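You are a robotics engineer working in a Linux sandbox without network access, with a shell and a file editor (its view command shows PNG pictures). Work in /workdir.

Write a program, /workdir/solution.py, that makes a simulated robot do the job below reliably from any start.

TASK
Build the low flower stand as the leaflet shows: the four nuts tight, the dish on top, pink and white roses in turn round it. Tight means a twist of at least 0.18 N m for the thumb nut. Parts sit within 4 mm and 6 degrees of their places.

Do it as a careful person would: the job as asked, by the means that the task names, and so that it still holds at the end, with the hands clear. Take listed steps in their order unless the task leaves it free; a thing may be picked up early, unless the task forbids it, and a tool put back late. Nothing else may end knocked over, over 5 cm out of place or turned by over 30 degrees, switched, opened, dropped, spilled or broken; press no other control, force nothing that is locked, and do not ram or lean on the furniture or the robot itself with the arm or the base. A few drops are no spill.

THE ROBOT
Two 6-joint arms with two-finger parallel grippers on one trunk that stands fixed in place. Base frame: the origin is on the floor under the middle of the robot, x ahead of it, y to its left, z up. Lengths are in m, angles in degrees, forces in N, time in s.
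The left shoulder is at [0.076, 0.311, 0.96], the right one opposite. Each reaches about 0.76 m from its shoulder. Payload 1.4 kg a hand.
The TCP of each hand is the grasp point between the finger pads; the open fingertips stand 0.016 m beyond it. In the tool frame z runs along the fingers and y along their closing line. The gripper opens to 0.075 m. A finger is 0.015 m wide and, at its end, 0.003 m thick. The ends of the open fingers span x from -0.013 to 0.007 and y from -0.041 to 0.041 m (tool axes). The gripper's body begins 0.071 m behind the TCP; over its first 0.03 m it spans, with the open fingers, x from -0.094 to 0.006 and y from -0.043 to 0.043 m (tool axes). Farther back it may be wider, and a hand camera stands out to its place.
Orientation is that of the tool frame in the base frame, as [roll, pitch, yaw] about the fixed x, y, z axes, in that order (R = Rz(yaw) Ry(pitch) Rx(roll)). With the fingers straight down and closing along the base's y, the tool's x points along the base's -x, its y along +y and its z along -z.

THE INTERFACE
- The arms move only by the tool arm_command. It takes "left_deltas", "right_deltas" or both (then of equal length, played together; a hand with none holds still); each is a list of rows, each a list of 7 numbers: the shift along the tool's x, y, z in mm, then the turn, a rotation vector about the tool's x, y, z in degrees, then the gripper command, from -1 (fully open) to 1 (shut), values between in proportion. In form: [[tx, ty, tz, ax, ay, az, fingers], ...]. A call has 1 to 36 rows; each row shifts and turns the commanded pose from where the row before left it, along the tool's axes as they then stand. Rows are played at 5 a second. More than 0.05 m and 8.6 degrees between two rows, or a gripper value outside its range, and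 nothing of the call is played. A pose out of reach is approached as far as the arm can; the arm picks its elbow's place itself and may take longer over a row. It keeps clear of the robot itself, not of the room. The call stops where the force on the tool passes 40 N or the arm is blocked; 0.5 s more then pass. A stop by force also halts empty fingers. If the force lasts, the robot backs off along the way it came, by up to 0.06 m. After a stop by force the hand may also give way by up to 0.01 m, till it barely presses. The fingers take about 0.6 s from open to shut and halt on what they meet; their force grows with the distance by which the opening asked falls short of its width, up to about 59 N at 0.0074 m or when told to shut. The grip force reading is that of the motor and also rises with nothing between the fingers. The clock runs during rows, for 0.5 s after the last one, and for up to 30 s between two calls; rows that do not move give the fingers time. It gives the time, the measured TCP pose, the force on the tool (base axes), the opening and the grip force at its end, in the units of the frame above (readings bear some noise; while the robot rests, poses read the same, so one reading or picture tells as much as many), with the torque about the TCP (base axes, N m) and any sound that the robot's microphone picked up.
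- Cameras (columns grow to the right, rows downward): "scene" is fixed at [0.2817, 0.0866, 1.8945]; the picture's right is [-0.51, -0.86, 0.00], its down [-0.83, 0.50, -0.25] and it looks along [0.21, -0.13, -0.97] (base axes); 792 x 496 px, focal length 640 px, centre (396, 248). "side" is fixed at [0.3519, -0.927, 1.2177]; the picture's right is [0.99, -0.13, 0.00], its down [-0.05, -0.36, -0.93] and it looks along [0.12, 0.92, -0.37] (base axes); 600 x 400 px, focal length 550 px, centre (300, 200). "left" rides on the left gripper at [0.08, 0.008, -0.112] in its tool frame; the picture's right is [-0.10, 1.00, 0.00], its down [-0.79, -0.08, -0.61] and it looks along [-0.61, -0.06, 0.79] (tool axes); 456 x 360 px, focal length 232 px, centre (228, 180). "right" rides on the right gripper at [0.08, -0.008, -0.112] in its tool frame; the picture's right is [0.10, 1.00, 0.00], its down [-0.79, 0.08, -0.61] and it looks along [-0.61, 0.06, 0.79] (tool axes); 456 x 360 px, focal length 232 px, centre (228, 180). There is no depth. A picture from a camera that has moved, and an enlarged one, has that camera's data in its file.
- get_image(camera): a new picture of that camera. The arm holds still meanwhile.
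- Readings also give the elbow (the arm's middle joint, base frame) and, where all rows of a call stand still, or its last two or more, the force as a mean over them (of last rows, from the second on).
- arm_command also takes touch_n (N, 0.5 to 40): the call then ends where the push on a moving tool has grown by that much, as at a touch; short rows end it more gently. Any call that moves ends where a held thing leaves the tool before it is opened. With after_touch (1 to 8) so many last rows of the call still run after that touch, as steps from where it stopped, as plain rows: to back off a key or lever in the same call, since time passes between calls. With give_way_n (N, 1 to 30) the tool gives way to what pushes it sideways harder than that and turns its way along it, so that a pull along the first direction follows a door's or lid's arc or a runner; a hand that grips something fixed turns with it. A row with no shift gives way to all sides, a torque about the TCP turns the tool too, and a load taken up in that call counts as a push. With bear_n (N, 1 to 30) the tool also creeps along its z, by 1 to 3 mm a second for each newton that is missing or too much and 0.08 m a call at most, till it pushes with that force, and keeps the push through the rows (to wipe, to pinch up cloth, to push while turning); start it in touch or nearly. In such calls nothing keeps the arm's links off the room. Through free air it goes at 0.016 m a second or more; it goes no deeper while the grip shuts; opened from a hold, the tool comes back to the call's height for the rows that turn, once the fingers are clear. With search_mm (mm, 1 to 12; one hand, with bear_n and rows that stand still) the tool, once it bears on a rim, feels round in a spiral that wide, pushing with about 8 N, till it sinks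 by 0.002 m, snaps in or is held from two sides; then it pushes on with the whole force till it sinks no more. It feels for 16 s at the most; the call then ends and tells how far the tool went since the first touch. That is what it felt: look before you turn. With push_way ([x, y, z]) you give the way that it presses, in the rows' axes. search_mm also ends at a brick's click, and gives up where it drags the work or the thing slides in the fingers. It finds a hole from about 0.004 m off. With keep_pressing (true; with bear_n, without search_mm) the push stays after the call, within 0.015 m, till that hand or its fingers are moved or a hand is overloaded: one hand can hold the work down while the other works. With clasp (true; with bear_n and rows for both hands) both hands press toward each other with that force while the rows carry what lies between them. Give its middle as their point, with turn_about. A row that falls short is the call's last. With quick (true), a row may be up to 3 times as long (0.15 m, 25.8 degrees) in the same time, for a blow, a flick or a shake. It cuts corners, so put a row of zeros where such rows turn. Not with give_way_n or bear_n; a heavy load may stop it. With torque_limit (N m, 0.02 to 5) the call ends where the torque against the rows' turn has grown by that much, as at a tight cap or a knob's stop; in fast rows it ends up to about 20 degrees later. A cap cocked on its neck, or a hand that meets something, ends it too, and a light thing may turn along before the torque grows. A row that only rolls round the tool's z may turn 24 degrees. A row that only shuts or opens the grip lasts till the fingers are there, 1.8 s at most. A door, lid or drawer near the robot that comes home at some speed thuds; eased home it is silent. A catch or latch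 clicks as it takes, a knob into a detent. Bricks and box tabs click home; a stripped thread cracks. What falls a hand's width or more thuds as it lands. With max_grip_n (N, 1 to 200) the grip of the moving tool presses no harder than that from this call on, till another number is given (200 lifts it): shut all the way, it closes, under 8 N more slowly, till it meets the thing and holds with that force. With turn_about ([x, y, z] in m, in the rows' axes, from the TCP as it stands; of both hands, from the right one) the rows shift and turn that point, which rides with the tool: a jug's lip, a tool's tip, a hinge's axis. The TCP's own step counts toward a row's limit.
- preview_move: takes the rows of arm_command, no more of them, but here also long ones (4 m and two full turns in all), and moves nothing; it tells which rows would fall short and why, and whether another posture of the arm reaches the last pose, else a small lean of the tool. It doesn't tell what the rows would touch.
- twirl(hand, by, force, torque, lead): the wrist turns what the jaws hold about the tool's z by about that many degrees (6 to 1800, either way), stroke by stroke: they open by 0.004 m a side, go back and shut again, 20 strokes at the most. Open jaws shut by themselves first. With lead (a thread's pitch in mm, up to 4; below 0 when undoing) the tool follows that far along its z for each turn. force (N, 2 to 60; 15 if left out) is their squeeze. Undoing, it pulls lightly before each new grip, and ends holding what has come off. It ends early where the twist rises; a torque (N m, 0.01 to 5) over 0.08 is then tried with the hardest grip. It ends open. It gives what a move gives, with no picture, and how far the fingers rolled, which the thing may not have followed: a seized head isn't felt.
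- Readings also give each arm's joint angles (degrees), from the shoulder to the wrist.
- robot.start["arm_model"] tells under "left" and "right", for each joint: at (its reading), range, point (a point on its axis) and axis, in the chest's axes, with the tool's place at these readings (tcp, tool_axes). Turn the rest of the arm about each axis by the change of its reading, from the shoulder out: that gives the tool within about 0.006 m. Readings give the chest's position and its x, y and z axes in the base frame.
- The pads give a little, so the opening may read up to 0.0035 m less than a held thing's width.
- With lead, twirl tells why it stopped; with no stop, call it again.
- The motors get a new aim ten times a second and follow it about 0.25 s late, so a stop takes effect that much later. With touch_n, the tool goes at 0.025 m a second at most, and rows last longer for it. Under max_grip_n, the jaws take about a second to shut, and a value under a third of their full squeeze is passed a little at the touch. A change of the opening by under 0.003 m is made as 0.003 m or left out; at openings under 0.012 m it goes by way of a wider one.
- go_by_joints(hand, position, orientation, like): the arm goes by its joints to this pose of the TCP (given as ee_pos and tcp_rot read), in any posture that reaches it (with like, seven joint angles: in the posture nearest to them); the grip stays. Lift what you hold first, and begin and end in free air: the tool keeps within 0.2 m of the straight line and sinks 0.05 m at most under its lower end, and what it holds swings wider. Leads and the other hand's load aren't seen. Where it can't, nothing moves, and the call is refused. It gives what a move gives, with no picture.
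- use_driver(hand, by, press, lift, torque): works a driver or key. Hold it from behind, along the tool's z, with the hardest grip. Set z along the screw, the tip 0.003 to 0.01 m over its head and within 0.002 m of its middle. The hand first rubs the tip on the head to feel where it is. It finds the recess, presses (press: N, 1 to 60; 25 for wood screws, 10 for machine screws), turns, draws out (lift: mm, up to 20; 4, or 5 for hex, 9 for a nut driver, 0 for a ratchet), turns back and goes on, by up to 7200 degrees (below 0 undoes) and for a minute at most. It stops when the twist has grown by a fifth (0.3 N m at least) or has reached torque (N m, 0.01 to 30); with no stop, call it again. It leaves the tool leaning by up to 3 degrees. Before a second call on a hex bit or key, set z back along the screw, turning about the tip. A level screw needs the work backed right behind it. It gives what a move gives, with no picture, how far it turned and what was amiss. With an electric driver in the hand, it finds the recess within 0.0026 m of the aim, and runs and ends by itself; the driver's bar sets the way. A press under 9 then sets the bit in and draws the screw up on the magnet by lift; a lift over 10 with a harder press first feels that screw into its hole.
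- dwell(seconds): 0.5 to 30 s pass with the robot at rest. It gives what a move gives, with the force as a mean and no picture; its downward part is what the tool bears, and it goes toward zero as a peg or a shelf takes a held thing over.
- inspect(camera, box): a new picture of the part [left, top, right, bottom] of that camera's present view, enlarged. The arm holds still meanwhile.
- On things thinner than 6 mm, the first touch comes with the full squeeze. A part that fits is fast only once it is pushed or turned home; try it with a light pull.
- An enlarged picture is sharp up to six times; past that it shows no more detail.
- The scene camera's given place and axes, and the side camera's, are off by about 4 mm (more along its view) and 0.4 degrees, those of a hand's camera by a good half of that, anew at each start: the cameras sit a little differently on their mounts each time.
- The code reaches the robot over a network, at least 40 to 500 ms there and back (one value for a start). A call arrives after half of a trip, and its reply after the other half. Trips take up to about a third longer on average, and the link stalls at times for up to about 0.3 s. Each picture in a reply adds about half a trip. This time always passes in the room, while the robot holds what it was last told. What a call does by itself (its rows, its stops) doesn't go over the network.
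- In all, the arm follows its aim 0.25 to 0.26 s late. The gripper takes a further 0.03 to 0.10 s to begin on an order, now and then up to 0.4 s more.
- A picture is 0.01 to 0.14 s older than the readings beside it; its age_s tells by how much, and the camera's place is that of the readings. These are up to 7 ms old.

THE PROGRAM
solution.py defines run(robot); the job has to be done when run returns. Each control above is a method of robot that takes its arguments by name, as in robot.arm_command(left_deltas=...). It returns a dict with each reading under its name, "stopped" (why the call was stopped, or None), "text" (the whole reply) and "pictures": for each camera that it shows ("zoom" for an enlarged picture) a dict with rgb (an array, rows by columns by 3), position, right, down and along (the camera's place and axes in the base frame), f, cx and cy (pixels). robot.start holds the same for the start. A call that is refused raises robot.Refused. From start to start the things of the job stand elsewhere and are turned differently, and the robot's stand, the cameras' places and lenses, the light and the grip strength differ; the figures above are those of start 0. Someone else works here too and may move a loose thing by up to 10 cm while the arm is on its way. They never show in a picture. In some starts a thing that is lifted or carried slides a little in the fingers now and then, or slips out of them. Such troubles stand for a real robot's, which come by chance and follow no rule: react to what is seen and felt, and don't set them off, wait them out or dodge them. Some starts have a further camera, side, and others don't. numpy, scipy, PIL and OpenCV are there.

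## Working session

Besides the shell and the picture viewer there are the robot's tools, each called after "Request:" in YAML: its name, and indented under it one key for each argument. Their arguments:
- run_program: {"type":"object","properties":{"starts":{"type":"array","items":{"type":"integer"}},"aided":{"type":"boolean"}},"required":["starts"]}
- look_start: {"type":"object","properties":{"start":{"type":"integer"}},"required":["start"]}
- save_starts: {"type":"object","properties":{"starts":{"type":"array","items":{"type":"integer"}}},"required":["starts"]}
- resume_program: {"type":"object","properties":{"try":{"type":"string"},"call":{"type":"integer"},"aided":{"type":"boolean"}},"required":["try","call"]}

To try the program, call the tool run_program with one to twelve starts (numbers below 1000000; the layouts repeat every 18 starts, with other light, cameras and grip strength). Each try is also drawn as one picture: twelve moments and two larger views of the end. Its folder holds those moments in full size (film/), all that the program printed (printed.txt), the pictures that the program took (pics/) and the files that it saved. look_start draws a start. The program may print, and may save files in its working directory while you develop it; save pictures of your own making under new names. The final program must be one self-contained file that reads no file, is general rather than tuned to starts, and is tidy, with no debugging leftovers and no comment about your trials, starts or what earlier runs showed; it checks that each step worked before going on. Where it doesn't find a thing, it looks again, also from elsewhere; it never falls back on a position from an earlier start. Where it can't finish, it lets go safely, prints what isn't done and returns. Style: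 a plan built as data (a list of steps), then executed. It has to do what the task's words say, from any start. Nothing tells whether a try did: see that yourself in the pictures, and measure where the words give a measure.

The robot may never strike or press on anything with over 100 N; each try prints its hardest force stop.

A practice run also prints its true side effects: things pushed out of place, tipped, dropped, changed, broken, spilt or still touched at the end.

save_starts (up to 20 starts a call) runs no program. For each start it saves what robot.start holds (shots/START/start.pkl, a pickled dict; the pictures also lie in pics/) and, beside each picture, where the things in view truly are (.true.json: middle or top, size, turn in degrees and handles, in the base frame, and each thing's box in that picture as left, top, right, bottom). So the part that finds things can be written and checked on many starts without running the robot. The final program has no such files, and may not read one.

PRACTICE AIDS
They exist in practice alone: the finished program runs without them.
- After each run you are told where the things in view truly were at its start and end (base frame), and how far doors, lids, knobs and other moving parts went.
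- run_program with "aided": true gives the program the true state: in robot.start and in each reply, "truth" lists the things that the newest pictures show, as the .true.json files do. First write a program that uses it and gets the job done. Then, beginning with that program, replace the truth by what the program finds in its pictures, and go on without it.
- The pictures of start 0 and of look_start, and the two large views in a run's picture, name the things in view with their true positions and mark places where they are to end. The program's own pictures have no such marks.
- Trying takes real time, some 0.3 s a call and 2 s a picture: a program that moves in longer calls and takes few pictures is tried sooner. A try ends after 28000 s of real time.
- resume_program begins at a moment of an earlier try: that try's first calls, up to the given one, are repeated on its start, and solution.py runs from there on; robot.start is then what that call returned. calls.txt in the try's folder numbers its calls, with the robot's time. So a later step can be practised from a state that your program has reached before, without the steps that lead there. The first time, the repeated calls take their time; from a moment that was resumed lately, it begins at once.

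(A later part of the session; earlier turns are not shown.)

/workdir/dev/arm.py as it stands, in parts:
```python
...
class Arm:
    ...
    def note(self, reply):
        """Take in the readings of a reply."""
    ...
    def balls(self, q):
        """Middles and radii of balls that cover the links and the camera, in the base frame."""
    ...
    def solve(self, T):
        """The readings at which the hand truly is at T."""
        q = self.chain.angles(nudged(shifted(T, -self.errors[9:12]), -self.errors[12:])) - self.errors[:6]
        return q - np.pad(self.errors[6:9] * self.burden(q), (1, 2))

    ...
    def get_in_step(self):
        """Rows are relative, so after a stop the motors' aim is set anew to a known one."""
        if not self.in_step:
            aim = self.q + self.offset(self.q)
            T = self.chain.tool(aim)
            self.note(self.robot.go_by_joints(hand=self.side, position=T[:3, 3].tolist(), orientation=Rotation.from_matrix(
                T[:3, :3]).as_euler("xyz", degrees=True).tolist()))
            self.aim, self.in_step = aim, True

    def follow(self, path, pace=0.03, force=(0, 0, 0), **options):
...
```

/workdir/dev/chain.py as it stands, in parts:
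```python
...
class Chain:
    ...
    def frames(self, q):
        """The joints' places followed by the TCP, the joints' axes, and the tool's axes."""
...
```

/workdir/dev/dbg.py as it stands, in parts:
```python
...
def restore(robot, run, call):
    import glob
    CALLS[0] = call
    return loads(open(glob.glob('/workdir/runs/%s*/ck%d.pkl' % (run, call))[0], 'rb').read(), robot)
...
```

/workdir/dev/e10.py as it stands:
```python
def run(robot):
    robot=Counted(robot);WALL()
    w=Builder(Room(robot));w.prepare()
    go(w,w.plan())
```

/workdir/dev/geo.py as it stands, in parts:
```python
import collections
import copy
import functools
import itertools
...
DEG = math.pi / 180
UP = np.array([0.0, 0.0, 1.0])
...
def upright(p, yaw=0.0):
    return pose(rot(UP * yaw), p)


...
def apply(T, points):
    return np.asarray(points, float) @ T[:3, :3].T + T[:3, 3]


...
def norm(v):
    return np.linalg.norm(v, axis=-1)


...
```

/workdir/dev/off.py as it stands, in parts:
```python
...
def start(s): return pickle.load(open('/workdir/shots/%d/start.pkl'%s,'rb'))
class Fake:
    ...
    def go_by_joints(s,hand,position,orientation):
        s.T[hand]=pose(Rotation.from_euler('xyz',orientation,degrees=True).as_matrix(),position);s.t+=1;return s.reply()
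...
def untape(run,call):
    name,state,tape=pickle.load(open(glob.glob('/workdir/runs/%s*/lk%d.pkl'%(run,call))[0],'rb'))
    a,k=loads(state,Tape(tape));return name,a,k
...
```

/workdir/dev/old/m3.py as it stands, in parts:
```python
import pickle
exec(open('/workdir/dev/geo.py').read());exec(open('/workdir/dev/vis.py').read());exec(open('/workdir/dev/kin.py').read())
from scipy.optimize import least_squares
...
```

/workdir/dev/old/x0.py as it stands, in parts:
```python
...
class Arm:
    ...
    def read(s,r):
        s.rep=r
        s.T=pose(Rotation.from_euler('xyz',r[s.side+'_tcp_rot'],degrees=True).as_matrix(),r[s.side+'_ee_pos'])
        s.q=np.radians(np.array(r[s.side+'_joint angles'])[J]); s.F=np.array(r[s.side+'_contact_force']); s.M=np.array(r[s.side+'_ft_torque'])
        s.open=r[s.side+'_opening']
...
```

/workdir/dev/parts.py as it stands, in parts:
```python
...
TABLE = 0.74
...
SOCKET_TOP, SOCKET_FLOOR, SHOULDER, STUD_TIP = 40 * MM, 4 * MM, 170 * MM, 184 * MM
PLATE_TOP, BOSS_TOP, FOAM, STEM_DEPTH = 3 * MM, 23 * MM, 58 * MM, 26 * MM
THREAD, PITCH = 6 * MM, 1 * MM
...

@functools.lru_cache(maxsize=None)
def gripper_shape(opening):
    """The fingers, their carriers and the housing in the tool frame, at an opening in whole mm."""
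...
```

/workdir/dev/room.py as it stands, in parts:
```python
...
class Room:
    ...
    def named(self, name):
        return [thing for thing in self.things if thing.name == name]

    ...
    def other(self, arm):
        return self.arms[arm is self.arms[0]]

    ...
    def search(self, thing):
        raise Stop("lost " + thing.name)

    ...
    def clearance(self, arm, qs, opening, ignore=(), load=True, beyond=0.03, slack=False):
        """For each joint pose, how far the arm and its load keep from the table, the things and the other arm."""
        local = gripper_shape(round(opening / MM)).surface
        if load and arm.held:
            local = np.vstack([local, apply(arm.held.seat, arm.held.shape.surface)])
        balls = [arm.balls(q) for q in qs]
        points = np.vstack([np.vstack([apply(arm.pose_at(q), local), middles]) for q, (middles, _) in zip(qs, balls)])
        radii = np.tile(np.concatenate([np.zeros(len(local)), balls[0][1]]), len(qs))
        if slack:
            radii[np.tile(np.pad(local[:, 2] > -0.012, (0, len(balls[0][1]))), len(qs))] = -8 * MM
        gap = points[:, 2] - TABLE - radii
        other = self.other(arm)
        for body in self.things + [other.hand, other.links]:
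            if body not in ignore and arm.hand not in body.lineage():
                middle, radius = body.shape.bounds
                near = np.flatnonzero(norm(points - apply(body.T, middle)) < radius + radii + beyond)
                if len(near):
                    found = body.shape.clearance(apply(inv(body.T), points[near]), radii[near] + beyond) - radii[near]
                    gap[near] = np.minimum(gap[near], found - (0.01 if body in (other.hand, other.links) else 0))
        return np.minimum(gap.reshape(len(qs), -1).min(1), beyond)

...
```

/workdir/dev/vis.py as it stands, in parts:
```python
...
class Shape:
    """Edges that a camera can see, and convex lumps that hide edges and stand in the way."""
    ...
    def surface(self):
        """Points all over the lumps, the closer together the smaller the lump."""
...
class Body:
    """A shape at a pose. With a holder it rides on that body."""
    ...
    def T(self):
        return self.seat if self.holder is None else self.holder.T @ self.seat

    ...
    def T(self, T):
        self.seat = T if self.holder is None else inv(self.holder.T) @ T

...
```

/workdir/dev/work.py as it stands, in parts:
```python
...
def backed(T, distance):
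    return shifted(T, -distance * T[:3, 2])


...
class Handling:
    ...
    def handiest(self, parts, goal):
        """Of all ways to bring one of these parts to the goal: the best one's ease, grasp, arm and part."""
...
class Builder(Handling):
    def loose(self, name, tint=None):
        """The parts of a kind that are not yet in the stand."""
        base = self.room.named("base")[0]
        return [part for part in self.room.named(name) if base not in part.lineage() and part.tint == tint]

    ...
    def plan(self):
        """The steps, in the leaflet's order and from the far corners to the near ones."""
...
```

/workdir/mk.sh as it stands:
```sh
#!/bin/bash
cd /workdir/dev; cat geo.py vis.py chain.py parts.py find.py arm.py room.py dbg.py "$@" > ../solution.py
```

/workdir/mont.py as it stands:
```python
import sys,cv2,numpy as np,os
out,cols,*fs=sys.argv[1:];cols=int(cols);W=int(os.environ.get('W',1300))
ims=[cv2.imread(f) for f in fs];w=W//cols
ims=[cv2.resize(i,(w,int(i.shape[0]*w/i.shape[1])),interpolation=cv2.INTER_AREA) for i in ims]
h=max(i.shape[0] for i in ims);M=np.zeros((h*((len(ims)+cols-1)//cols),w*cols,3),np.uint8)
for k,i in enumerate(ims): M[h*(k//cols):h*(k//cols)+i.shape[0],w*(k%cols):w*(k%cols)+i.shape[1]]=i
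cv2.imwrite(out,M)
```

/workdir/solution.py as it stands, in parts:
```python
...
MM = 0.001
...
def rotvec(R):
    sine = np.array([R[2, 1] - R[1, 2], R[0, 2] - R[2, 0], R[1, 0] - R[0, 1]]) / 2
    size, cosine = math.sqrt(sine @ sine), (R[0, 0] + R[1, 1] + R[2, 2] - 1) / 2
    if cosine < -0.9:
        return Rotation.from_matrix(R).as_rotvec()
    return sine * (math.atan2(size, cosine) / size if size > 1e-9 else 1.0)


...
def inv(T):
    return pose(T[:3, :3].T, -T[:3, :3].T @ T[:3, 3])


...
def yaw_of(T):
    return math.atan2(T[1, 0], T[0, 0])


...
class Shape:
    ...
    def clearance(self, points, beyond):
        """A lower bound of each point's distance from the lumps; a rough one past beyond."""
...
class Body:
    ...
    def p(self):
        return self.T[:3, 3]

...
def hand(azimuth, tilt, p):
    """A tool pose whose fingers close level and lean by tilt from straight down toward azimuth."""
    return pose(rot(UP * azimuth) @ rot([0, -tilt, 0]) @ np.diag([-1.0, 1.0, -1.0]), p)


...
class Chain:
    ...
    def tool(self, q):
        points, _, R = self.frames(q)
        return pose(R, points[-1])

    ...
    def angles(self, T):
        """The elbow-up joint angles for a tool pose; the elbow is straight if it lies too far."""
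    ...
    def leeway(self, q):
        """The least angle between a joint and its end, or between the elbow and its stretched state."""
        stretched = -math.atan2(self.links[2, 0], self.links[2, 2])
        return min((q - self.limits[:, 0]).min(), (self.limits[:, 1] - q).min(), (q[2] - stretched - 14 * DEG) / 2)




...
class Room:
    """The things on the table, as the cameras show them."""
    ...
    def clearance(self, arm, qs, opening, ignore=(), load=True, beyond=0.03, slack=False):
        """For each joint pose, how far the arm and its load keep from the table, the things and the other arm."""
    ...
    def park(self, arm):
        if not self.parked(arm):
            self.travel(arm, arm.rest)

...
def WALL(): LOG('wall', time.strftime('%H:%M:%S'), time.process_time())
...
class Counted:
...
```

```bash
cd /workdir; export OMP_NUM_THREADS=1; cat > /tmp/a.py <<'E'
exec(open('/workdir/dev/off.py').read())
for run,ck in (('026_start26',169),('026_start31',199),('026_start32',167),('026_start33',202)):
    w=restore(Fake(start(0)),run,ck);room=w.room
    base=room.named('base')[0];s=w.plan()[5][2]
    place=base.T@upright(s+UP*(SOCKET_FLOOR+SHOULDER+PLATE_TOP+THREAD))
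    e,g,arm,part=w.handiest(w.loose('nut'),place)
    H=part.T@g
    for X in (backed(H,.05),H):
        q=arm.solve(X);pts,ax,R=arm.chain.frames(q)
        print(run,arm.side,q/DEG,'z',R[:,2],'elbow',pts[2],'pitch',pts[3],'wrist',pts[4],'cam',apply(X,arm.camera.seat[:3,3]))
print(arm.chain.links,arm.chain.origin)
E
python /tmp/a.py; W=1200 python mont.py /tmp/m.jpg 2 runs/026_start32/film/09*.png runs/026_start33/film/11*.png start0/pics/000_side.png start0/pics/000_scene.png
```

```text
026_start26 left [-18.38   9.08  73.36 -28.1   36.82 -36.94] z [ 0.63  0.42 -0.65] elbow [0.12 0.28 1.22] pitch [0.21 0.25 0.99] wrist [0.25 0.24 0.93] cam [0.21 0.23 0.8 ]
026_start26 left [-11.2   25.24  68.35 -42.64  32.16 -30.49] z [ 0.63  0.42 -0.66] elbow [0.19 0.27 1.2 ] pitch [0.23 0.27 0.95] wrist [0.28 0.26 0.89] cam [0.24 0.25 0.77]
026_start31 left [-26.98   9.58  71.92 -27.85  35.79 -38.31] z [ 0.69  0.3  -0.65] elbow [0.12 0.27 1.22] pitch [0.2  0.23 0.99] wrist [0.24 0.21 0.93] cam [0.21 0.21 0.8 ]
026_start31 left [-19.74  25.31  67.15 -42.39  31.16 -31.7 ] z [ 0.69  0.3  -0.66] elbow [0.19 0.26 1.2 ] pitch [0.23 0.24 0.95] wrist [0.28 0.22 0.89] cam [0.24 0.22 0.77]
026_start32 left [-35.6    7.35  67.01  17.97  48.81 -85.27] z [ 0.42  0.63 -0.66] elbow [0.1  0.27 1.22] pitch [0.2 0.2 1. ] wrist [0.2  0.2  0.93] cam [0.17 0.17 0.8 ]
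026_start32 left [-23.28  17.63  71.74 -11.25  47.29 -66.54] z [ 0.42  0.62 -0.66] elbow [0.15 0.26 1.21] pitch [0.21 0.24 0.97] wrist [0.22 0.23 0.89] cam [0.19 0.2  0.77]
026_start33 right [ 72.7   61.2  -26.49  28.41 -44.13  56.52] z [ 0.76  0.1  -0.64] elbow [ 0.13 -0.06  1.09] pitch [0.2  0.16 1.  ] wrist [0.21 0.2  0.93] cam [0.19 0.18 0.8 ]
026_start33 right [ 69.01  68.9  -33.71  24.9  -42.38  52.08] z [ 0.76  0.1  -0.64] elbow [ 0.16 -0.05  1.06] pitch [0.24 0.17 0.96] wrist [0.25 0.2  0.9 ] cam [0.22 0.18 0.77]
[[ 0.02  0.    0.  ]
 [ 0.    0.    0.26]
 [ 0.24  0.    0.06]
 [ 0.07  0.    0.  ]
 [ 0.    0.    0.  ]
 [ 0.17 -0.   -0.04]] [ 0.06 -0.3   0.96]
```

View /tmp/m.jpg

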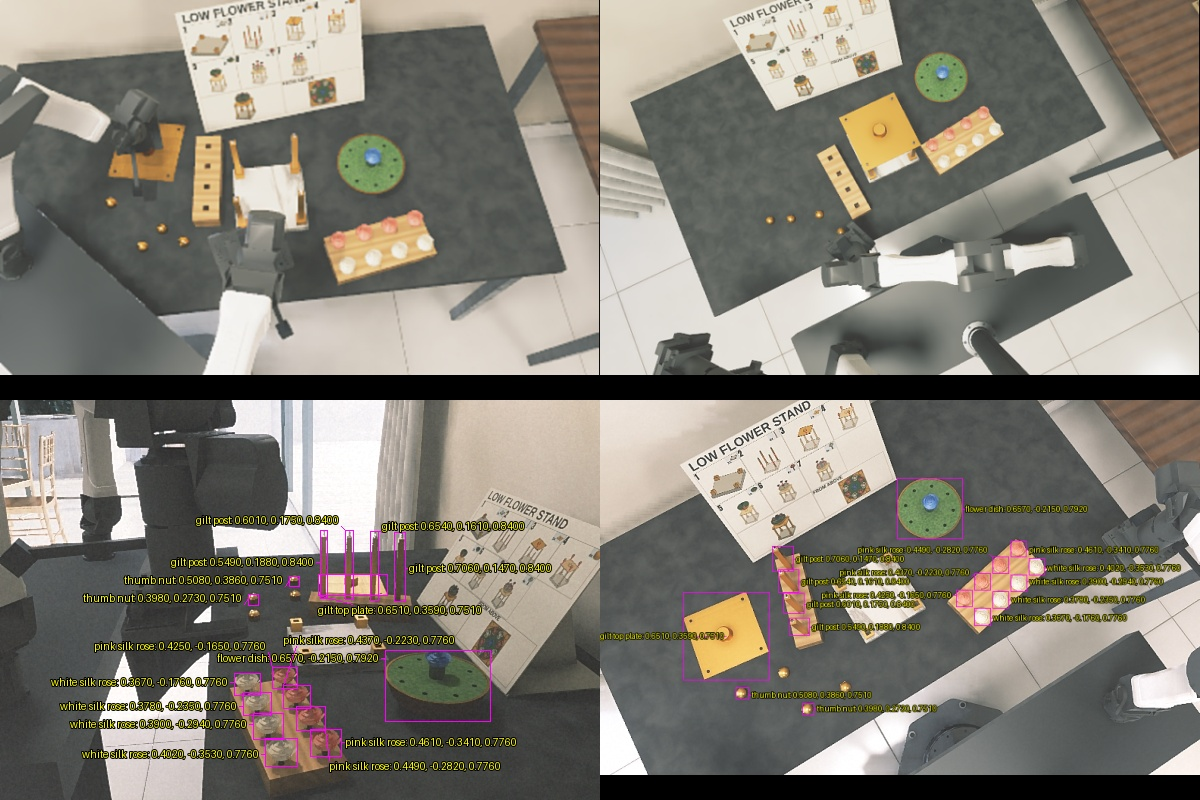

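```bash
cd /workdir; export OMP_NUM_THREADS=1; cat > /tmp/a.py <<'E'
exec(open('/workdir/dev/off.py').read())
n,a,k=untape('026_start29',418);room=a[0];arm=room.arms[0]
for t in room.things:
    if not t.holder: print(t.name,t.p/MM,yaw_of(t.T)/DEG)
print(arm.hand.p/MM,arm.camera.p/MM,arm.q/DEG,arm.reading[:3,3]/MM, arm.errors[:6]/DEG, arm.errors[9:12]/MM)
nut=list(a[3])[0]
print(room.clearance(arm,[arm.q],.042,[nut],slack=True))
E
python /tmp/a.py; sed -n '/^\[421 /,/^\[428 /p' runs/026_start29/log.txt | grep -v -E "^left_|^right_|text" | cut -c1-200 | head -12; ls runs/026_start29/pics | awk -F_ '$1>=440 && $1<=520' | grep png | tr '\n' ' '; grep -n -E "^(41[5-9]|42[0-3]) " runs/026_start29/calls.txt; grep -c "look \[" <(sed -n '1,/^\[418 .* look/p' runs/026_start29/log.txt)
cat > dev/e11.py <<'E'
def run(robot):
    robot=Counted(robot);WALL()
    w=Builder(Room(robot));room=w.room
    for a in room.arms: room.park(a)
    rng=np.random.default_rng(int(abs(robot.start['left_ee_pos'][0])*1e5));out=[]
    for k in range(260):
        a=room.arms[k%2]
        while True:
            q=rng.uniform(a.chain.limits[:,0]+.1,a.chain.limits[:,1]-.1);T=a.chain.tool(q);p=T[:3,3]
            if .15<p[0]<.55 and abs(p[1])<.6 and .75<p[2]<1.1 and a.chain.leeway(q)>.05 and T[2,2]<0 and np.allclose(a.chain.angles(T),q,atol=1e-3): break
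        mid=a.aim.copy();mid[1:]=np.array([30,0,40,0,0])*DEG
        mid2=mid.copy();mid2[0]=q[0]
        qs=np.vstack([np.linspace(a.aim,mid,4),np.linspace(mid,mid2,7)[1:],np.linspace(mid2,q,28)[1:]])
        Ts=[a.chain.tool(x) for x in qs];rows=[]
        for A,B in zip(Ts,Ts[1:]):
            S=inv(A)@B;rows.append([*(S[:3,3]/MM).round(6).tolist(),*(rotvec(S[:3,:3])/DEG).round(6).tolist(),-1])
        try: r=robot._r.preview_move(**{a.side+'_deltas':rows})['text']
        except robot.Refused as e: r='REFUSED '+str(e)
        out.append((a.side,qs,r))
    pickle.dump(out,open('probe.pkl','wb'));WALL()
E
./mk.sh work.py e11.py; python -c "compile(open('solution.py').read(),'s','exec')"
```

```text
dish [ 636.58 -210.61  740.  ] -5.8392938817368485
base [539.33  -6.02 740.  ] -0.16769082455354836
rose rack [ 451.85 -282.72  740.  ] -82.54596593493204
post rack [474.64 149.75 740.  ] 13.909740178021563
nut [548.92 243.05 740.  ] -0.9920137304618937
nut [486.65 357.46 740.  ] -0.011714367874533694
leaflet [775.71 -38.05 740.  ] 8.69822491346065
[466.42 357.48 755.26] [332.57 364.1  768.87] [ 11.38  30.58  51.81 -43.62  -7.93  10.21] [460.9 365.1 768.5] [ 0.26 -0.45 -0.7   4.21 -1.24 -3.04] [15.86 -1.59 -5.57]
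[0.01]
[421 889]   !! arm_command stopped in row 4 (left hand): the force on the tool passed its limit at 40 N (the readings are from after the stop); the commanded pose is now the measured one {}
[421 889]    settle [-0.61  2.56  0.9   0.06 -0.41  0.18]
[422 892]    settle [-4.16  2.06  1.9  -0.13  0.4   0.06]
[423 894] settle miss [-3.74  0.83  1.43 -0.12  0.4   0.07] [ 0.04  0.7  -0.37  0.75 -0.09 -0.02]
[424 896] shut 0.0243 20.7 [-4.06 -0.25  2.2  -0.32  0.42 -0.16]
[426 899] route right 0 0 [30. 30.]
[427 905] route left 0.12 0.04 [16.17 14.98]
[428 912] watch -0.4 1.91
454_zoom.png 455_zoom.png 456_scene.png 459_zoom.png 461_zoom.png 473_zoom.png 474_zoom.png 480_zoom.png 481_zoom.png 485_zoom.png 486_zoom.png 489_zoom.png 490_zoom.png 499_zoom.png 500_zoom.png 509_zoom.png 510_zoom.png 520_zoom.png 415:415 882.6 s arm_command
416:416 882.7 s inspect
417:417 884.8 s arm_command
418:418 884.9 s inspect
419:419 886.4 s arm_command
420:420 887.4 s arm_command
421:421 888.8 s arm_command
422:422 891.6 s arm_command
423:423 894.4 s arm_command
65
```

Request:
run_program:
  starts: [0,14]

```text
start 0: the program ran to its end; ended at 76 s after 264 calls; force stops 0; side effects: none; picture: runs/027_start0/film.png
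truly, at the start (base frame, m): gilt post middle [0.706, 0.147, 0.84], turned -105.0 degrees; gilt post middle [0.654, 0.161, 0.84], turned -105.0 degrees; gilt post middle [0.601, 0.175, 0.84], turned -105.0 degrees; gilt post middle [0.549, 0.188, 0.84], turned -105.0 degrees; gilt top plate middle [0.651, 0.359, 0.751], turned -97.0 degrees; flower dish middle [0.657, -0.215, 0.792], turned -105.0 degrees; pink silk rose middle [0.425, -0.165, 0.776], turned -79.0 degrees; white silk rose middle [0.367, -0.176, 0.776], turned -79.0 degrees; pink silk rose middle [0.437, -0.223, 0.776], turned -79.0 degrees; white silk rose middle [0.378, -0.235, 0.776], turned -79.0 degrees; pink silk rose middle [0.449, -0.282, 0.776], turned -79.0 degrees; white silk rose middle [0.39, -0.294, 0.776], turned -79.0 degrees; pink silk rose middle [0.461, -0.341, 0.776], turned -79.0 degrees; white silk rose middle [0.402, -0.353, 0.776], turned -79.0 degrees; thumb nut middle [0.398, 0.273, 0.751], turned -77.0 degrees; thumb nut middle [0.508, 0.386, 0.751], turned -116.0 degrees
truly, at the end (base frame, m): gilt post middle [0.706, 0.147, 0.84], turned -105.0 degrees; gilt post middle [0.654, 0.161, 0.84], turned -105.0 degrees; gilt post middle [0.601, 0.175, 0.84], turned -105.0 degrees; gilt post middle [0.549, 0.188, 0.84], turned -105.0 degrees; gilt top plate middle [0.651, 0.359, 0.751], turned -97.0 degrees; flower dish middle [0.657, -0.215, 0.792], turned -105.0 degrees; pink silk rose middle [0.425, -0.165, 0.776], turned -79.0 degrees; white silk rose middle [0.367, -0.176, 0.776], turned -79.0 degrees; pink silk rose middle [0.437, -0.223, 0.776], turned -79.0 degrees; white silk rose middle [0.378, -0.235, 0.776], turned -79.0 degrees; pink silk rose middle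 [0.449, -0.282, 0.776], turned -79.0 degrees; white silk rose middle [0.39, -0.294, 0.776], turned -79.0 degrees; pink silk rose middle [0.461, -0.341, 0.776], turned -79.0 degrees; white silk rose middle [0.402, -0.353, 0.776], turned -79.0 degrees; thumb nut middle [0.398, 0.273, 0.751], turned -77.0 degrees; thumb nut middle [0.508, 0.386, 0.751], turned -116.0 degrees

start 14: the program ran to its end; ended at 115 s after 264 calls; force stops 0; side effects: none; picture: runs/027_start14/film.png
truly, at the start (base frame, m): gilt post middle [0.527, 0.225, 0.84], turned -49.0 degrees; gilt post middle [0.487, 0.189, 0.84], turned -49.0 degrees; gilt post middle [0.446, 0.153, 0.84], turned -49.0 degrees; gilt post middle [0.405, 0.118, 0.84], turned -49.0 degrees; gilt top plate middle [0.436, 0.355, 0.751], turned -56.0 degrees; flower dish middle [0.727, -0.112, 0.792], turned -20.0 degrees; pink silk rose middle [0.528, -0.166, 0.776], turned -35.0 degrees; white silk rose middle [0.494, -0.215, 0.776], turned -35.0 degrees; pink silk rose middle [0.577, -0.2, 0.776], turned -35.0 degrees; white silk rose middle [0.543, -0.25, 0.776], turned -35.0 degrees; pink silk rose middle [0.627, -0.234, 0.776], turned -35.0 degrees; white silk rose middle [0.593, -0.284, 0.776], turned -35.0 degrees; pink silk rose middle [0.676, -0.268, 0.776], turned -35.0 degrees; white silk rose middle [0.642, -0.318, 0.776], turned -35.0 degrees; thumb nut middle [0.32, 0.114, 0.751], turned -40.0 degrees; thumb nut middle [0.252, 0.178, 0.751], turned -35.0 degrees
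truly, at the end (base frame, m): gilt post middle [0.527, 0.225, 0.84], turned -49.0 degrees; gilt post middle [0.487, 0.189, 0.84], turned -49.0 degrees; gilt post middle [0.446, 0.153, 0.84], turned -49.0 degrees; gilt post middle [0.405, 0.118, 0.84], turned -49.0 degrees; gilt top plate middle [0.436, 0.355, 0.751], turned -56.0 degrees; flower dish middle [0.727, -0.112, 0.792], turned -20.0 degrees; pink silk rose middle [0.528, -0.166, 0.776], turned -35.0 degrees; white silk rose middle [0.494, -0.215, 0.776], turned -35.0 degrees; pink silk rose middle [0.577, -0.2, 0.776], turned -35.0 degrees; white silk rose middle [0.543, -0.25, 0.776], turned -35.0 degrees; pink silk rose middle [0.627, -0.234, 0.776], turned -35.0 degrees; white silk rose middle [0.593, -0.284, 0.776], turned -35.0 degrees; pink silk rose middle [0.676, -0.268, 0.776], turned -35.0 degrees; white silk rose middle [0.642, -0.318, 0.776], turned -35.0 degrees; thumb nut middle [0.32, 0.114, 0.751], turned -40.0 degrees; thumb nut middle [0.252, 0.178, 0.751], turned -35.0 degrees
```

```bash
cd /workdir; export OMP_NUM_THREADS=1; cat > /tmp/a.py <<'E'
exec(open('/workdir/dev/off.py').read())
import re
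D=[]
for s in (0,14):
    w=Builder(Room(Fake(start(s))))
    for side,qs,r in pickle.load(open('/workdir/runs/027_start%d/probe.pkl'%s,'rb')): D.append((w.room.arms[side=='right'],qs,r))
C=collections.Counter(re.sub(r'[-\d.]+','#',r)[:230] for a,q,r in D)
for k,v in C.most_common(12): print(v,k)
print([r for a,q,r in D if 'body' in r][0][:700])
E
python /tmp/a.py
```

```text
393 every row is in reach
11 right hand would fall short: row #, #, #, #, #, #, #, #, #, #, #, #, #, #, #, #, #, #, #, #, #, #, #, #, #, #, # (row #: the arm would meet the robot's body; short by # m and # degrees; no clear posture reaches the last pose from 
8 left hand would fall short: row #, #, #, #, #, #, #, #, #, #, #, #, #, #, #, #, #, #, #, #, #, #, #, #, #, #, # (row #: the arm would meet the robot's body; short by # m and # degrees; no clear posture reaches the last pose from h
5 left hand would fall short: row # (row #: the arm would meet the robot's body; short by # m and # degrees; no clear posture reaches the last pose from here; it does with the tool turned by [#, #, #] degrees about the base axes)
5 right hand would fall short: row #, #, #, #, #, #, #, #, #, #, #, #, #, #, #, #, #, #, #, #, #, #, #, #, #, #, #, # (row #: the arm would meet the other arm; short by # m and # degrees; no clear posture reaches the last pose from 
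4 right hand would fall short: row #, # (row #: the arm would meet the robot's body; short by # m and # degrees; no clear posture reaches the last pose from here; it does with the tool turned by [#, #, #] degrees about the base axes
4 right hand would fall short: row #, #, #, #, #, #, #, #, #, #, #, # (row #: the arm would meet the robot's body; short by # m and # degrees; no clear posture reaches the last pose from here)
4 right hand would fall short: row #, #, #, #, #, #, #, #, # (row #: the arm would meet the robot's body; short by # m and # degrees; no clear posture reaches the last pose from here)
3 left hand would fall short: row #, #, #, #, #, #, #, #, # (row #: the arm would meet the robot's body; short by # m and # degrees; no clear posture reaches the last pose from here)
3 left hand would fall short: row #, #, #, #, #, #, #, #, #, #, #, #, #, #, #, #, #, #, #, #, #, #, #, #, #, #, #, #, # (row #: the arm would meet the other arm; short by # m and # degrees; no clear posture reaches the last pose fro
3 left hand would fall short: row #, # (row #: the arm would meet the robot's body; short by # m and # degrees; no clear posture reaches the last pose from here; it does with the tool turned by [#, #, #] degrees about the base axes)
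3 left hand would fall short: row #, #, #, #, #, #, #, #, #, #, #, #, #, #, #, #, #, #, #, #, #, #, #, #, #, #, # (row #: the arm would meet the other arm; short by # m and # degrees; no clear posture reaches the last pose from here
right hand would fall short: row 10, 11, 12, 13, 14, 15, 16, 17, 18, 19, 20, 21, 22, 23, 24, 25, 26, 27, 28, 29, 30, 31, 32, 33, 34, 35, 36 (row 10: the arm would meet the robot's body; short by 0.008 m and 3.0 degrees; no clear posture reaches the last pose from here)
```

```bash
cd /workdir; export OMP_NUM_THREADS=1; cat > /tmp/a.py <<'E'
exec(open('/workdir/dev/off.py').read())
import re
free=[];hit=[];why=collections.Counter()
for s in (0,14):
    w=Builder(Room(Fake(start(s))))
    for side,qs,r in pickle.load(open('/workdir/runs/027_start%d/probe.pkl'%s,'rb')):
        a=w.room.arms[side=='right'];a.errors[:]=0
        def pts(q):
            m,rad=a.balls(q);g=apply(a.chain.tool(q),gripper_shape(75).surface[::3])
            return np.vstack([m[2:],g]),np.concatenate([rad[2:],np.zeros(len(g))])
        m=re.search(r'\(row (\d+): ([^;]*);',r);k=int(m.group(1)) if m else 37
        if m: why[m.group(2)]+=1
        free+=[pts(q) for q in qs[max(1,k-8):k:1][-3:]]
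        if m and 'body' in m.group(2): hit.append(pts(qs[k])+(qs[k],side))
print(why)
P=np.array([p for p,r in free]);R=free[0][1];H=np.array([h[0] for h in hit])
def dist(P,b):
    x,y,z,rad=b
    d=np.stack([P[...,0]-x,np.abs(P[...,1])-y,P[...,2]-z],-1)
    box=norm(np.maximum(d,0))+np.minimum(d.max(-1),0)
    pole=np.hypot(P[...,0],P[...,1])-rad
    return (np.minimum(box,pole)-R).min(-1)
from scipy.optimize import differential_evolution
def cost(b): return np.minimum(np.maximum(dist(H,b),0),.02).sum()*3+np.maximum(-dist(P[::2],b),0).sum()
res=differential_evolution(cost,[(.05,.25),(.2,.6),(.7,1),(0,.1)],maxiter=25,popsize=8,seed=1,polish=False)
print(res.x/MM,res.fun)
d=dist(H,res.x);print(np.sort(d)/MM);print(np.sort(dist(P,res.x))[:30]/MM)
for h,e in zip(hit,d):
    if e>.004: print(h[3],h[2]/DEG,e/MM, h[0][11])
E
python /tmp/a.py
```

```text
Counter({"the arm would meet the robot's body": 108, 'the arm would meet the other arm': 19})
[164.49 432.25 860.89   0.94] 1.2625620114161538
[-70.16 -28.52 -26.81 -25.56 -20.49 -20.05 -19.02 -19.01 -16.77 -16.68 -16.47 -15.   -14.79 -14.01 -13.59 -13.3  -12.76 -10.67 -10.51 -10.5   -9.88  -9.77  -9.61  -9.52  -9.5   -8.35  -8.34  -8.18  -8.13  -8.11  -7.93
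  -7.76  -7.56  -7.42  -7.2   -6.96  -6.94  -6.93  -6.88  -6.69  -6.66  -6.47  -5.95  -5.93  -5.87  -5.8   -5.77  -5.68  -5.4   -5.24  -5.24  -5.17  -5.06  -4.48  -4.42  -4.4   -4.13  -4.02  -3.89  -3.87  -3.63  -3.59
  -3.57  -3.43  -3.42  -2.98  -2.94  -2.89  -2.74  -2.57  -2.2   -2.19  -2.03  -1.52  -1.43  -1.06  -0.9   -0.24   0.07   0.11   0.33   0.63   0.75   1.14   1.56   1.85   2.09   2.73   4.08   8.06  12.9   16.69  28.1
  32.15  33.11  42.05  49.45  53.51  55.11  56.    57.37  68.25  70.05  74.51 103.62 104.39 113.05 113.72]
[-55.82 -40.66 -26.47 -24.79 -18.33 -17.18 -16.66 -16.65 -15.9  -14.36 -12.89 -10.53 -10.    -9.49  -9.49  -8.43  -8.19  -7.29  -6.76  -5.97  -4.55  -3.89  -3.18  -2.91  -2.78  -2.72  -2.43  -2.41  -2.41  -2.18]
left [ 48.9  -31.41  47.9   56.62 -50.58  11.55] 113.72146672291024 [0.1  0.33 1.01]
right [-75.1  -37.77  69.67  44.28  21.27  89.01] 8.062920443682643 [ 0.22 -0.36  1.02]
right [25.87 -8.49 68.92 12.47 13.15 17.77] 12.903001927168647 [ 0.1  -0.23  0.89]
left [-56.6   -4.04  61.66  33.75  78.46  -1.93] 57.365270779438184 [0.12 0.28 0.97]
left [ 75.09 -47.38  54.73  75.2  -24.5  -58.01] 70.05426453690767 [0.17 0.28 1.09]
left [ -5.02 -45.61  51.42  50.52 -17.68 -11.93] 103.62004854567952 [0.09 0.27 1.01]
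right [-35.5  -28.64  48.59  54.19  16.25  -4.94] 55.996727042172694 [ 0.1  -0.34  1.01]
right [ 13.91 -11.69  78.94  46.1  -81.41 -61.47] 16.69395940582874 [ 0.15 -0.34  1.07]
right [-46.88 -46.43  63.64  27.82   0.03  -9.31] 74.50727053792606 [ 0.09 -0.37  0.95]
left [ 27.27 -26.36  65.13  30.64 -50.25 -20.  ] 53.512244427864594 [0.12 0.27 0.98]
left [107.54 -65.05  55.32  44.16 -63.06   7.03] 104.39342541300499 [0.08 0.34 1.  ]
right [-81.44 -70.02  64.72  57.51  16.9   61.27] 28.104582124183526 [ 0.18 -0.29  1.02]
right [-102.22  -54.81   60.99   63.55   38.5    31.77] 55.11033578235802 [ 0.14 -0.29  1.04]
left [-45.17  10.5   41.84  76.72  55.37 -41.5 ] 49.44728870100852 [0.11 0.24 1.  ]
right [-73.17 -52.44  54.92  41.36  38.13   8.82] 68.25078064855568 [ 0.11 -0.33  1.01]
right [-49.65 -51.75  53.97  43.04  32.74 -16.6 ] 113.05066599234948 [ 0.09 -0.36  0.99]
right [-27.76   1.28  57.67  45.46  61.25   8.13] 33.1055400147276 [ 0.13 -0.29  0.99]
left [ -4.55 -20.06  77.43  -4.31 -78.26 -34.64] 32.1515808834814 [0.09 0.24 0.95]
left [ 44.43  -9.17  55.98  62.87 -52.24  -6.84] 42.04794666538873 [0.11 0.29 1.04]
right [70.9  30.51  4.33 32.34 -0.71 -0.7 ] 4.084402460836523 [ 0.17 -0.01  0.94]
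```

```bash
cd /workdir/runs/026_start29; f(){ n=$(sed -n "1,/^\[$1 .* look \[/p" log.txt | grep -c "look \["); printf "d%03d_look.jpg " $((n+3)); }; W=1500 python ../../mont.py /tmp/m.jpg 1 $(f 693; f 697; f 724); grep -E "sunk|sits|hover" log.txt | awk -F'[][]' '{split($2,a," "); if(a[1]>634&&a[1]<670) print}' | cut -c1-120;  for s in 22 27 30 31; do awk '/CHECKPOINT a pink/{c++} c==1' ../026_start$s/log.txt | grep -E "sunk|sits|left rose" | cut -c1-100; done
```

```text
[658 1500] hover [ 0.28  0.08 -0.2  -0.14 -0.09 -0.07] [ 0.06  0.16 -0.53  0.53 -0.06  0.08]
[659 1504] sunk [-1.74  0.22 -1.57  0.23  0.36 -0.3 ]
[662 1506] sits rose [ 0.73 -0.18  0.43  0.56 -0.34 -0.23]
[691 1516] sunk [-0.8  -0.03 -0.1  -0.01 -0.12  0.2 ]
[694 1518] sits rose [ 0.5   0.81  0.55 -0.44 -0.23  0.14]
[698 1522] left rose (49, 36) [ 0.85  0.7   0.39 -0.25 -0.23  0.14]
[656 1452] sunk [ 0.17  0.47 -0.95  0.07  0.3   0.12]
[659 1454] sits rose [ 0.23  0.62  0.12 -0.07 -0.09 -0.21]
[663 1458] left rose (51, 34) [ 0.35  0.46  0.24 -0.34  0.22 -0.21]
[803 1715] sunk [-0.18 -0.4  -0.35  0.12 -0.06  0.24]
[806 1716] sits rose [ 1.46 -0.55  0.28  0.16 -0.44 -0.12]
[810 1720] left rose (59, 45) [ 1.64  0.17  0.4   0.41 -0.2  -0.12]
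[780 1696] sunk [-0.21 -0.82 -0.25  0.12  0.19  0.36]
[783 1697] sits rose [ 0.75  0.41  0.14 -0.11  0.05  0.23]
[787 1701] left rose (52, 38) [0.85 0.4  0.45 0.04 0.12 0.23]
```

View /tmp/m.jpg

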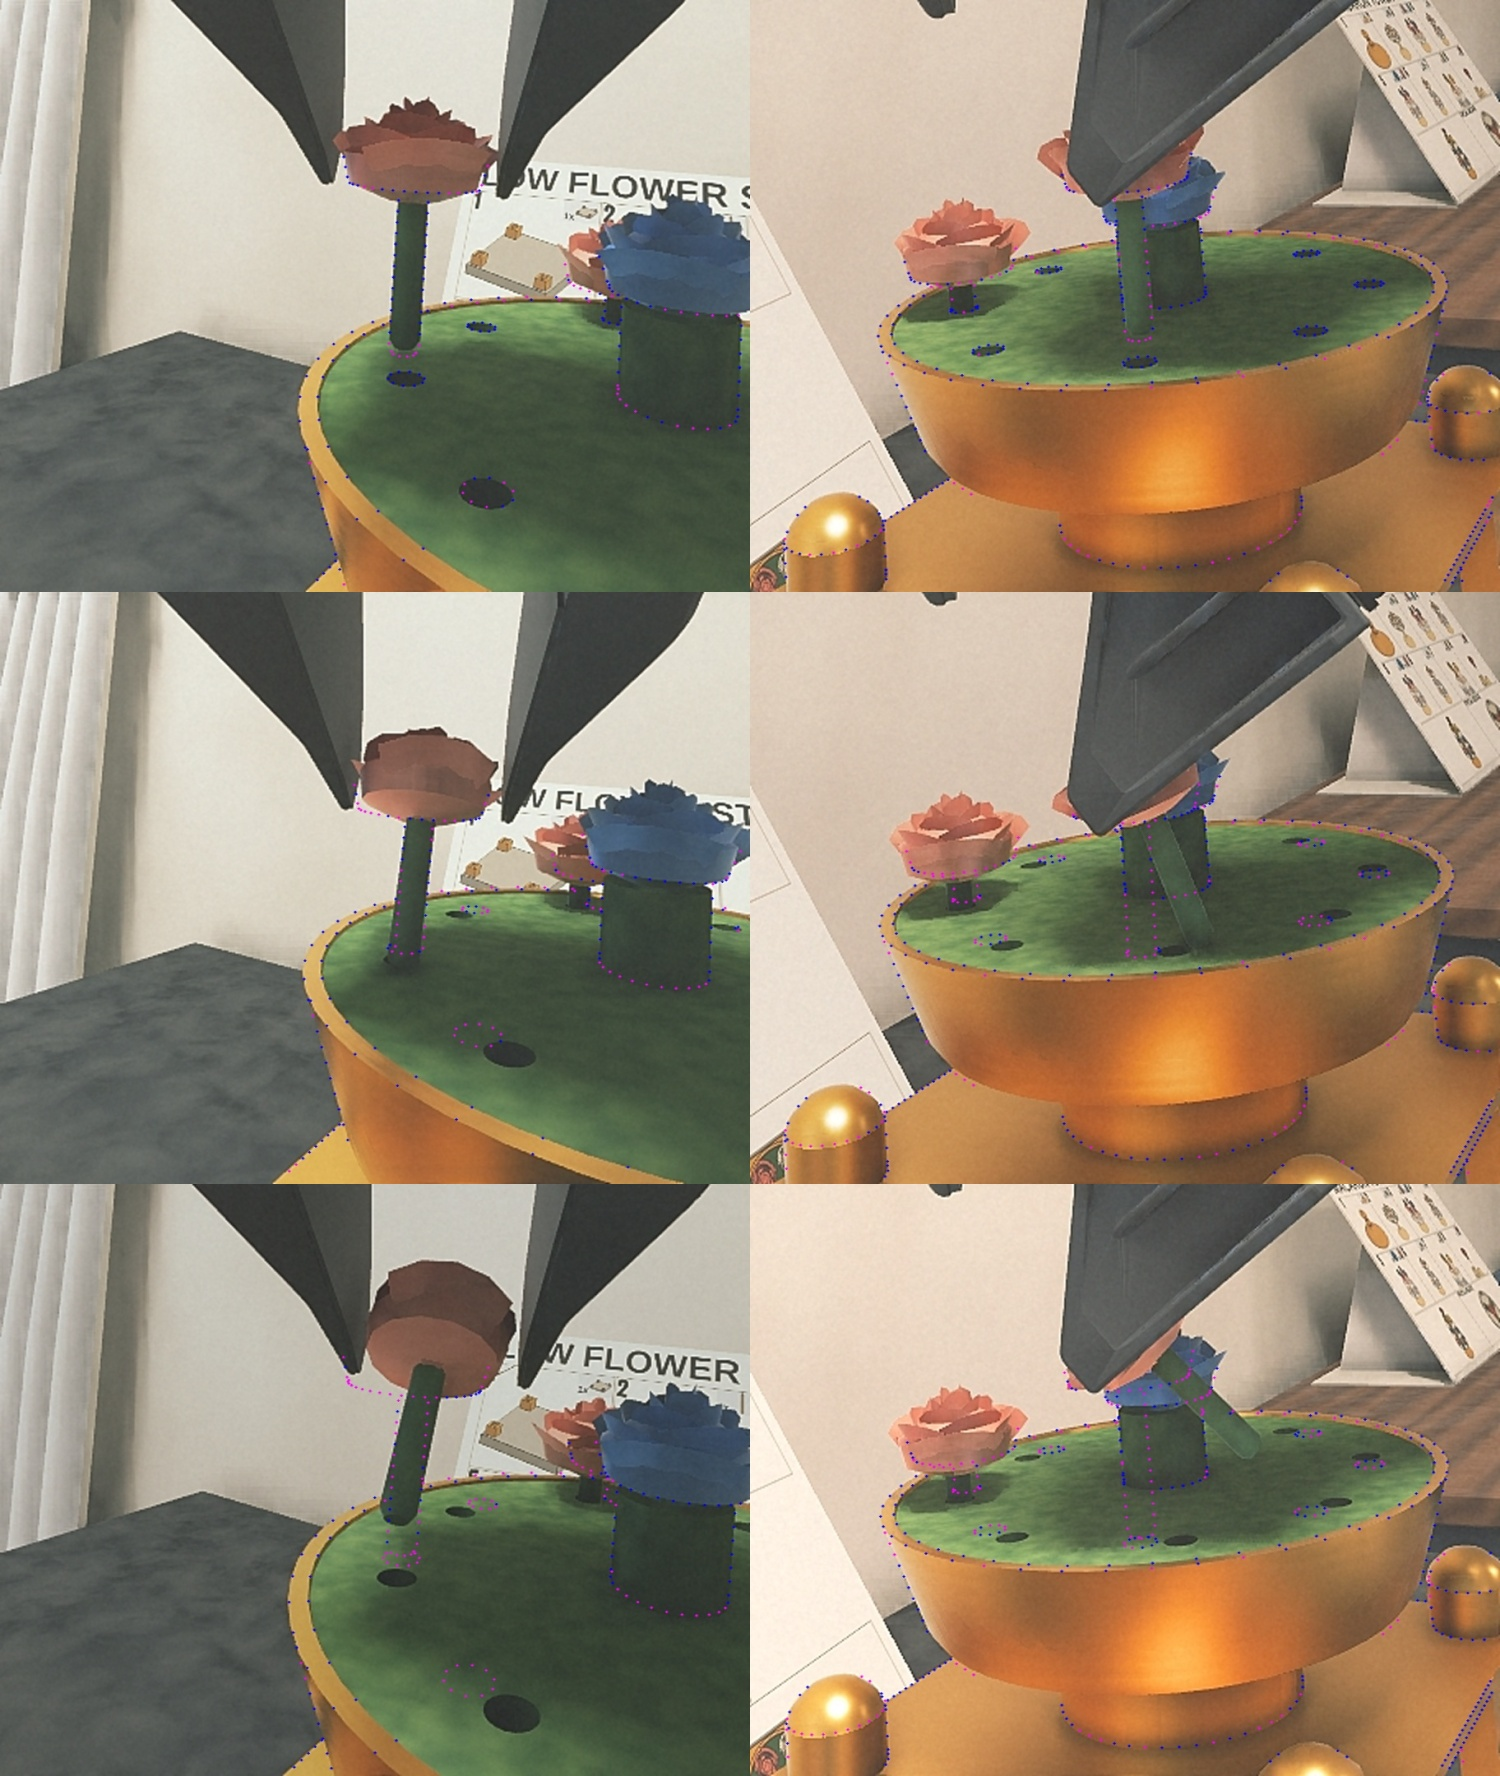

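```bash
cd /workdir; export OMP_NUM_THREADS=1
python - <<'E'
import re
def sub(f,a,b):
    s=open(f).read();assert s.count(a)==1,(f,a,s.count(a));open(f,'w').write(s.replace(a,b))
sub('dev/arm.py','''            self.note(self.robot.go_by_joints(hand=self.side, position=T[:3, 3].tolist(), orientation=Rotation.from_matrix(
                T[:3, :3]).as_euler("xyz", degrees=True).tolist()))
            self.aim, self.in_step = aim, True
''','''            with contextlib.suppress(self.robot.Refused):
                self.note(self.robot.go_by_joints(hand=self.side, position=T[:3, 3].tolist(), orientation=Rotation.from_matrix(
                    T[:3, :3]).as_euler("xyz", degrees=True).tolist()))
                self.aim, self.in_step = aim, True
''')
sub('dev/geo.py','import copy\n','import contextlib\nimport copy\n')
sub('dev/parts.py','''@functools.lru_cache(maxsize=None)
def gripper_shape''','''PLATFORM = Shape().box(0, 0, 0.175, 0.44, 0.5, 0.865)
SHOULDERS = Shape().box(0.05, 0.305, 0.05, 0.05, 0.86, 1.06).box(0.05, -0.305, 0.05, 0.05, 0.86, 1.06)


@functools.lru_cache(maxsize=None)
def gripper_shape''')
sub('dev/room.py','''        gap = points[:, 2] - TABLE - radii
''','''        gap = np.minimum(points[:, 2] - TABLE, PLATFORM.clearance(points, 0) + 0.015) - radii
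''')
E
grep -n "def clearance" -A22 dev/room.py | head -30
```

```text
250:    def clearance(self, arm, qs, opening, ignore=(), load=True, beyond=0.03, slack=False):
251-        """For each joint pose, how far the arm and its load keep from the table, the things and the other arm."""
252-        local = gripper_shape(round(opening / MM)).surface
253-        if load and arm.held:
254-            local = np.vstack([local, apply(arm.held.seat, arm.held.shape.surface)])
255-        balls = [arm.balls(q) for q in qs]
256-        points = np.vstack([np.vstack([apply(arm.pose_at(q), local), middles]) for q, (middles, _) in zip(qs, balls)])
257-        radii = np.tile(np.concatenate([np.zeros(len(local)), balls[0][1]]), len(qs))
258-        if slack:
259-            radii[np.tile(np.pad(local[:, 2] > -0.012, (0, len(balls[0][1]))), len(qs))] = -8 * MM
260-        gap = np.minimum(points[:, 2] - TABLE, PLATFORM.clearance(points, 0) + 0.015) - radii
261-        other = self.other(arm)
262-        for body in self.things + [other.hand, other.links]:
263-            if body not in ignore and arm.hand not in body.lineage():
264-                middle, radius = body.shape.bounds
265-                near = np.flatnonzero(norm(points - apply(body.T, middle)) < radius + radii + beyond)
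266-                if len(near):
267-                    found = body.shape.clearance(apply(inv(body.T), points[near]), radii[near] + beyond) - radii[near]
268-                    gap[near] = np.minimum(gap[near], found - (0.01 if body in (other.hand, other.links) else 0))
269-        return np.minimum(gap.reshape(len(qs), -1).min(1), beyond)
270-
271-    def route(self, arm, goal):
272-        """Joint poses from the present one to the goal that keep clear of everything, or None."""
```

```bash
cd /workdir; export OMP_NUM_THREADS=1; cat > /tmp/sub.py <<'E'
def sub(f,a,b):
    f='/workdir/dev/'+f;s=open(f).read();assert s.count(a)==1,(f,a,s.count(a));open(f,'w').write(s.replace(a,b))
E
python - <<'E'
exec(open('/tmp/sub.py').read())
sub('parts.py','''PLATFORM = Shape().box(0, 0, 0.175, 0.44, 0.5, 0.865)
SHOULDERS = Shape().box(0.05, 0.305, 0.05, 0.05, 0.86, 1.06).box(0.05, -0.305, 0.05, 0.05, 0.86, 1.06)
''','''TRUNK = Body("trunk", Shape().box(0, 0, 0.172, 0.44, 0.5, 0.865).box(0.06, 0.305, 0.05, 0.05, 0.86, 1.02)
             .box(0.06, -0.305, 0.05, 0.05, 0.86, 1.02), np.eye(4))
''')
sub('room.py','''np.minimum(points[:, 2] - TABLE, PLATFORM.clearance(points, 0) + 0.015) - radii''','''points[:, 2] - TABLE - radii''')
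sub('room.py','''        balls = [arm.balls(q) for q in qs]
''','''        balls = [[rows[3:] for rows in arm.balls(q)] for q in qs]
''')
sub('room.py','''self.things + [other.hand, other.links]:
            if body not in ignore''','''self.things + other.bodies + [TRUNK]:
            if body not in ignore''')
sub('room.py','''(0.01 if body in (other.hand, other.links) else 0)''','''(0.01 if body in other.bodies else 0)''')
E
./mk.sh work.py e10.py; cat > /tmp/a.py <<'E'
exec(open('/workdir/dev/off.py').read())
import re
free=[];hit=[];TABLE=0
for s in (0,14):
    w=Builder(Room(Fake(start(s))));room=w.room
    for side,qs,r in pickle.load(open('/workdir/runs/027_start%d/probe.pkl'%s,'rb')):
        a=room.arms[side=='right']
        m=re.search(r'\(row (\d+): ([^;]*);',r);k=int(m.group(1)) if m else 37
        c=lambda q:room.clearance(a,[q],.075,room.other(a).bodies)[0]/MM
        free.append(c(qs[max(0,k-3)]))
        if m and 'body' in m.group(2): hit.append(c(qs[k]))
    print([room.clearance(a,[a.solve(a.rest),a.q],.075) for a in room.arms])
print(np.sort(hit)[::-1][:25]);print(np.sort(free)[:30])
E
python /tmp/a.py
```

```text
[array([0.03, 0.03]), array([0.03, 0.03])]
[array([0.03, 0.03]), array([0.03, 0.03])]
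[ 4.26  3.16  3.05  2.94  2.12  0.9  -1.02 -1.21 -4.16 -5.58 -6.86 -7.   -7.09 -7.3  -7.52 -7.54 -7.68 -7.7  -7.96 -8.06 -8.52 -8.97 -8.98 -9.17 -9.31]
[-32.54 -15.94 -14.8  -11.52  -9.65  -9.26  -9.15  -9.09  -8.44  -8.36  -8.01  -7.57  -7.07  -4.56  -4.1   -3.37  -2.98  -2.81  -2.56  -1.79  -1.46  -1.39   0.11   0.47   1.23   1.24   1.32   1.51   1.69   1.95]
```

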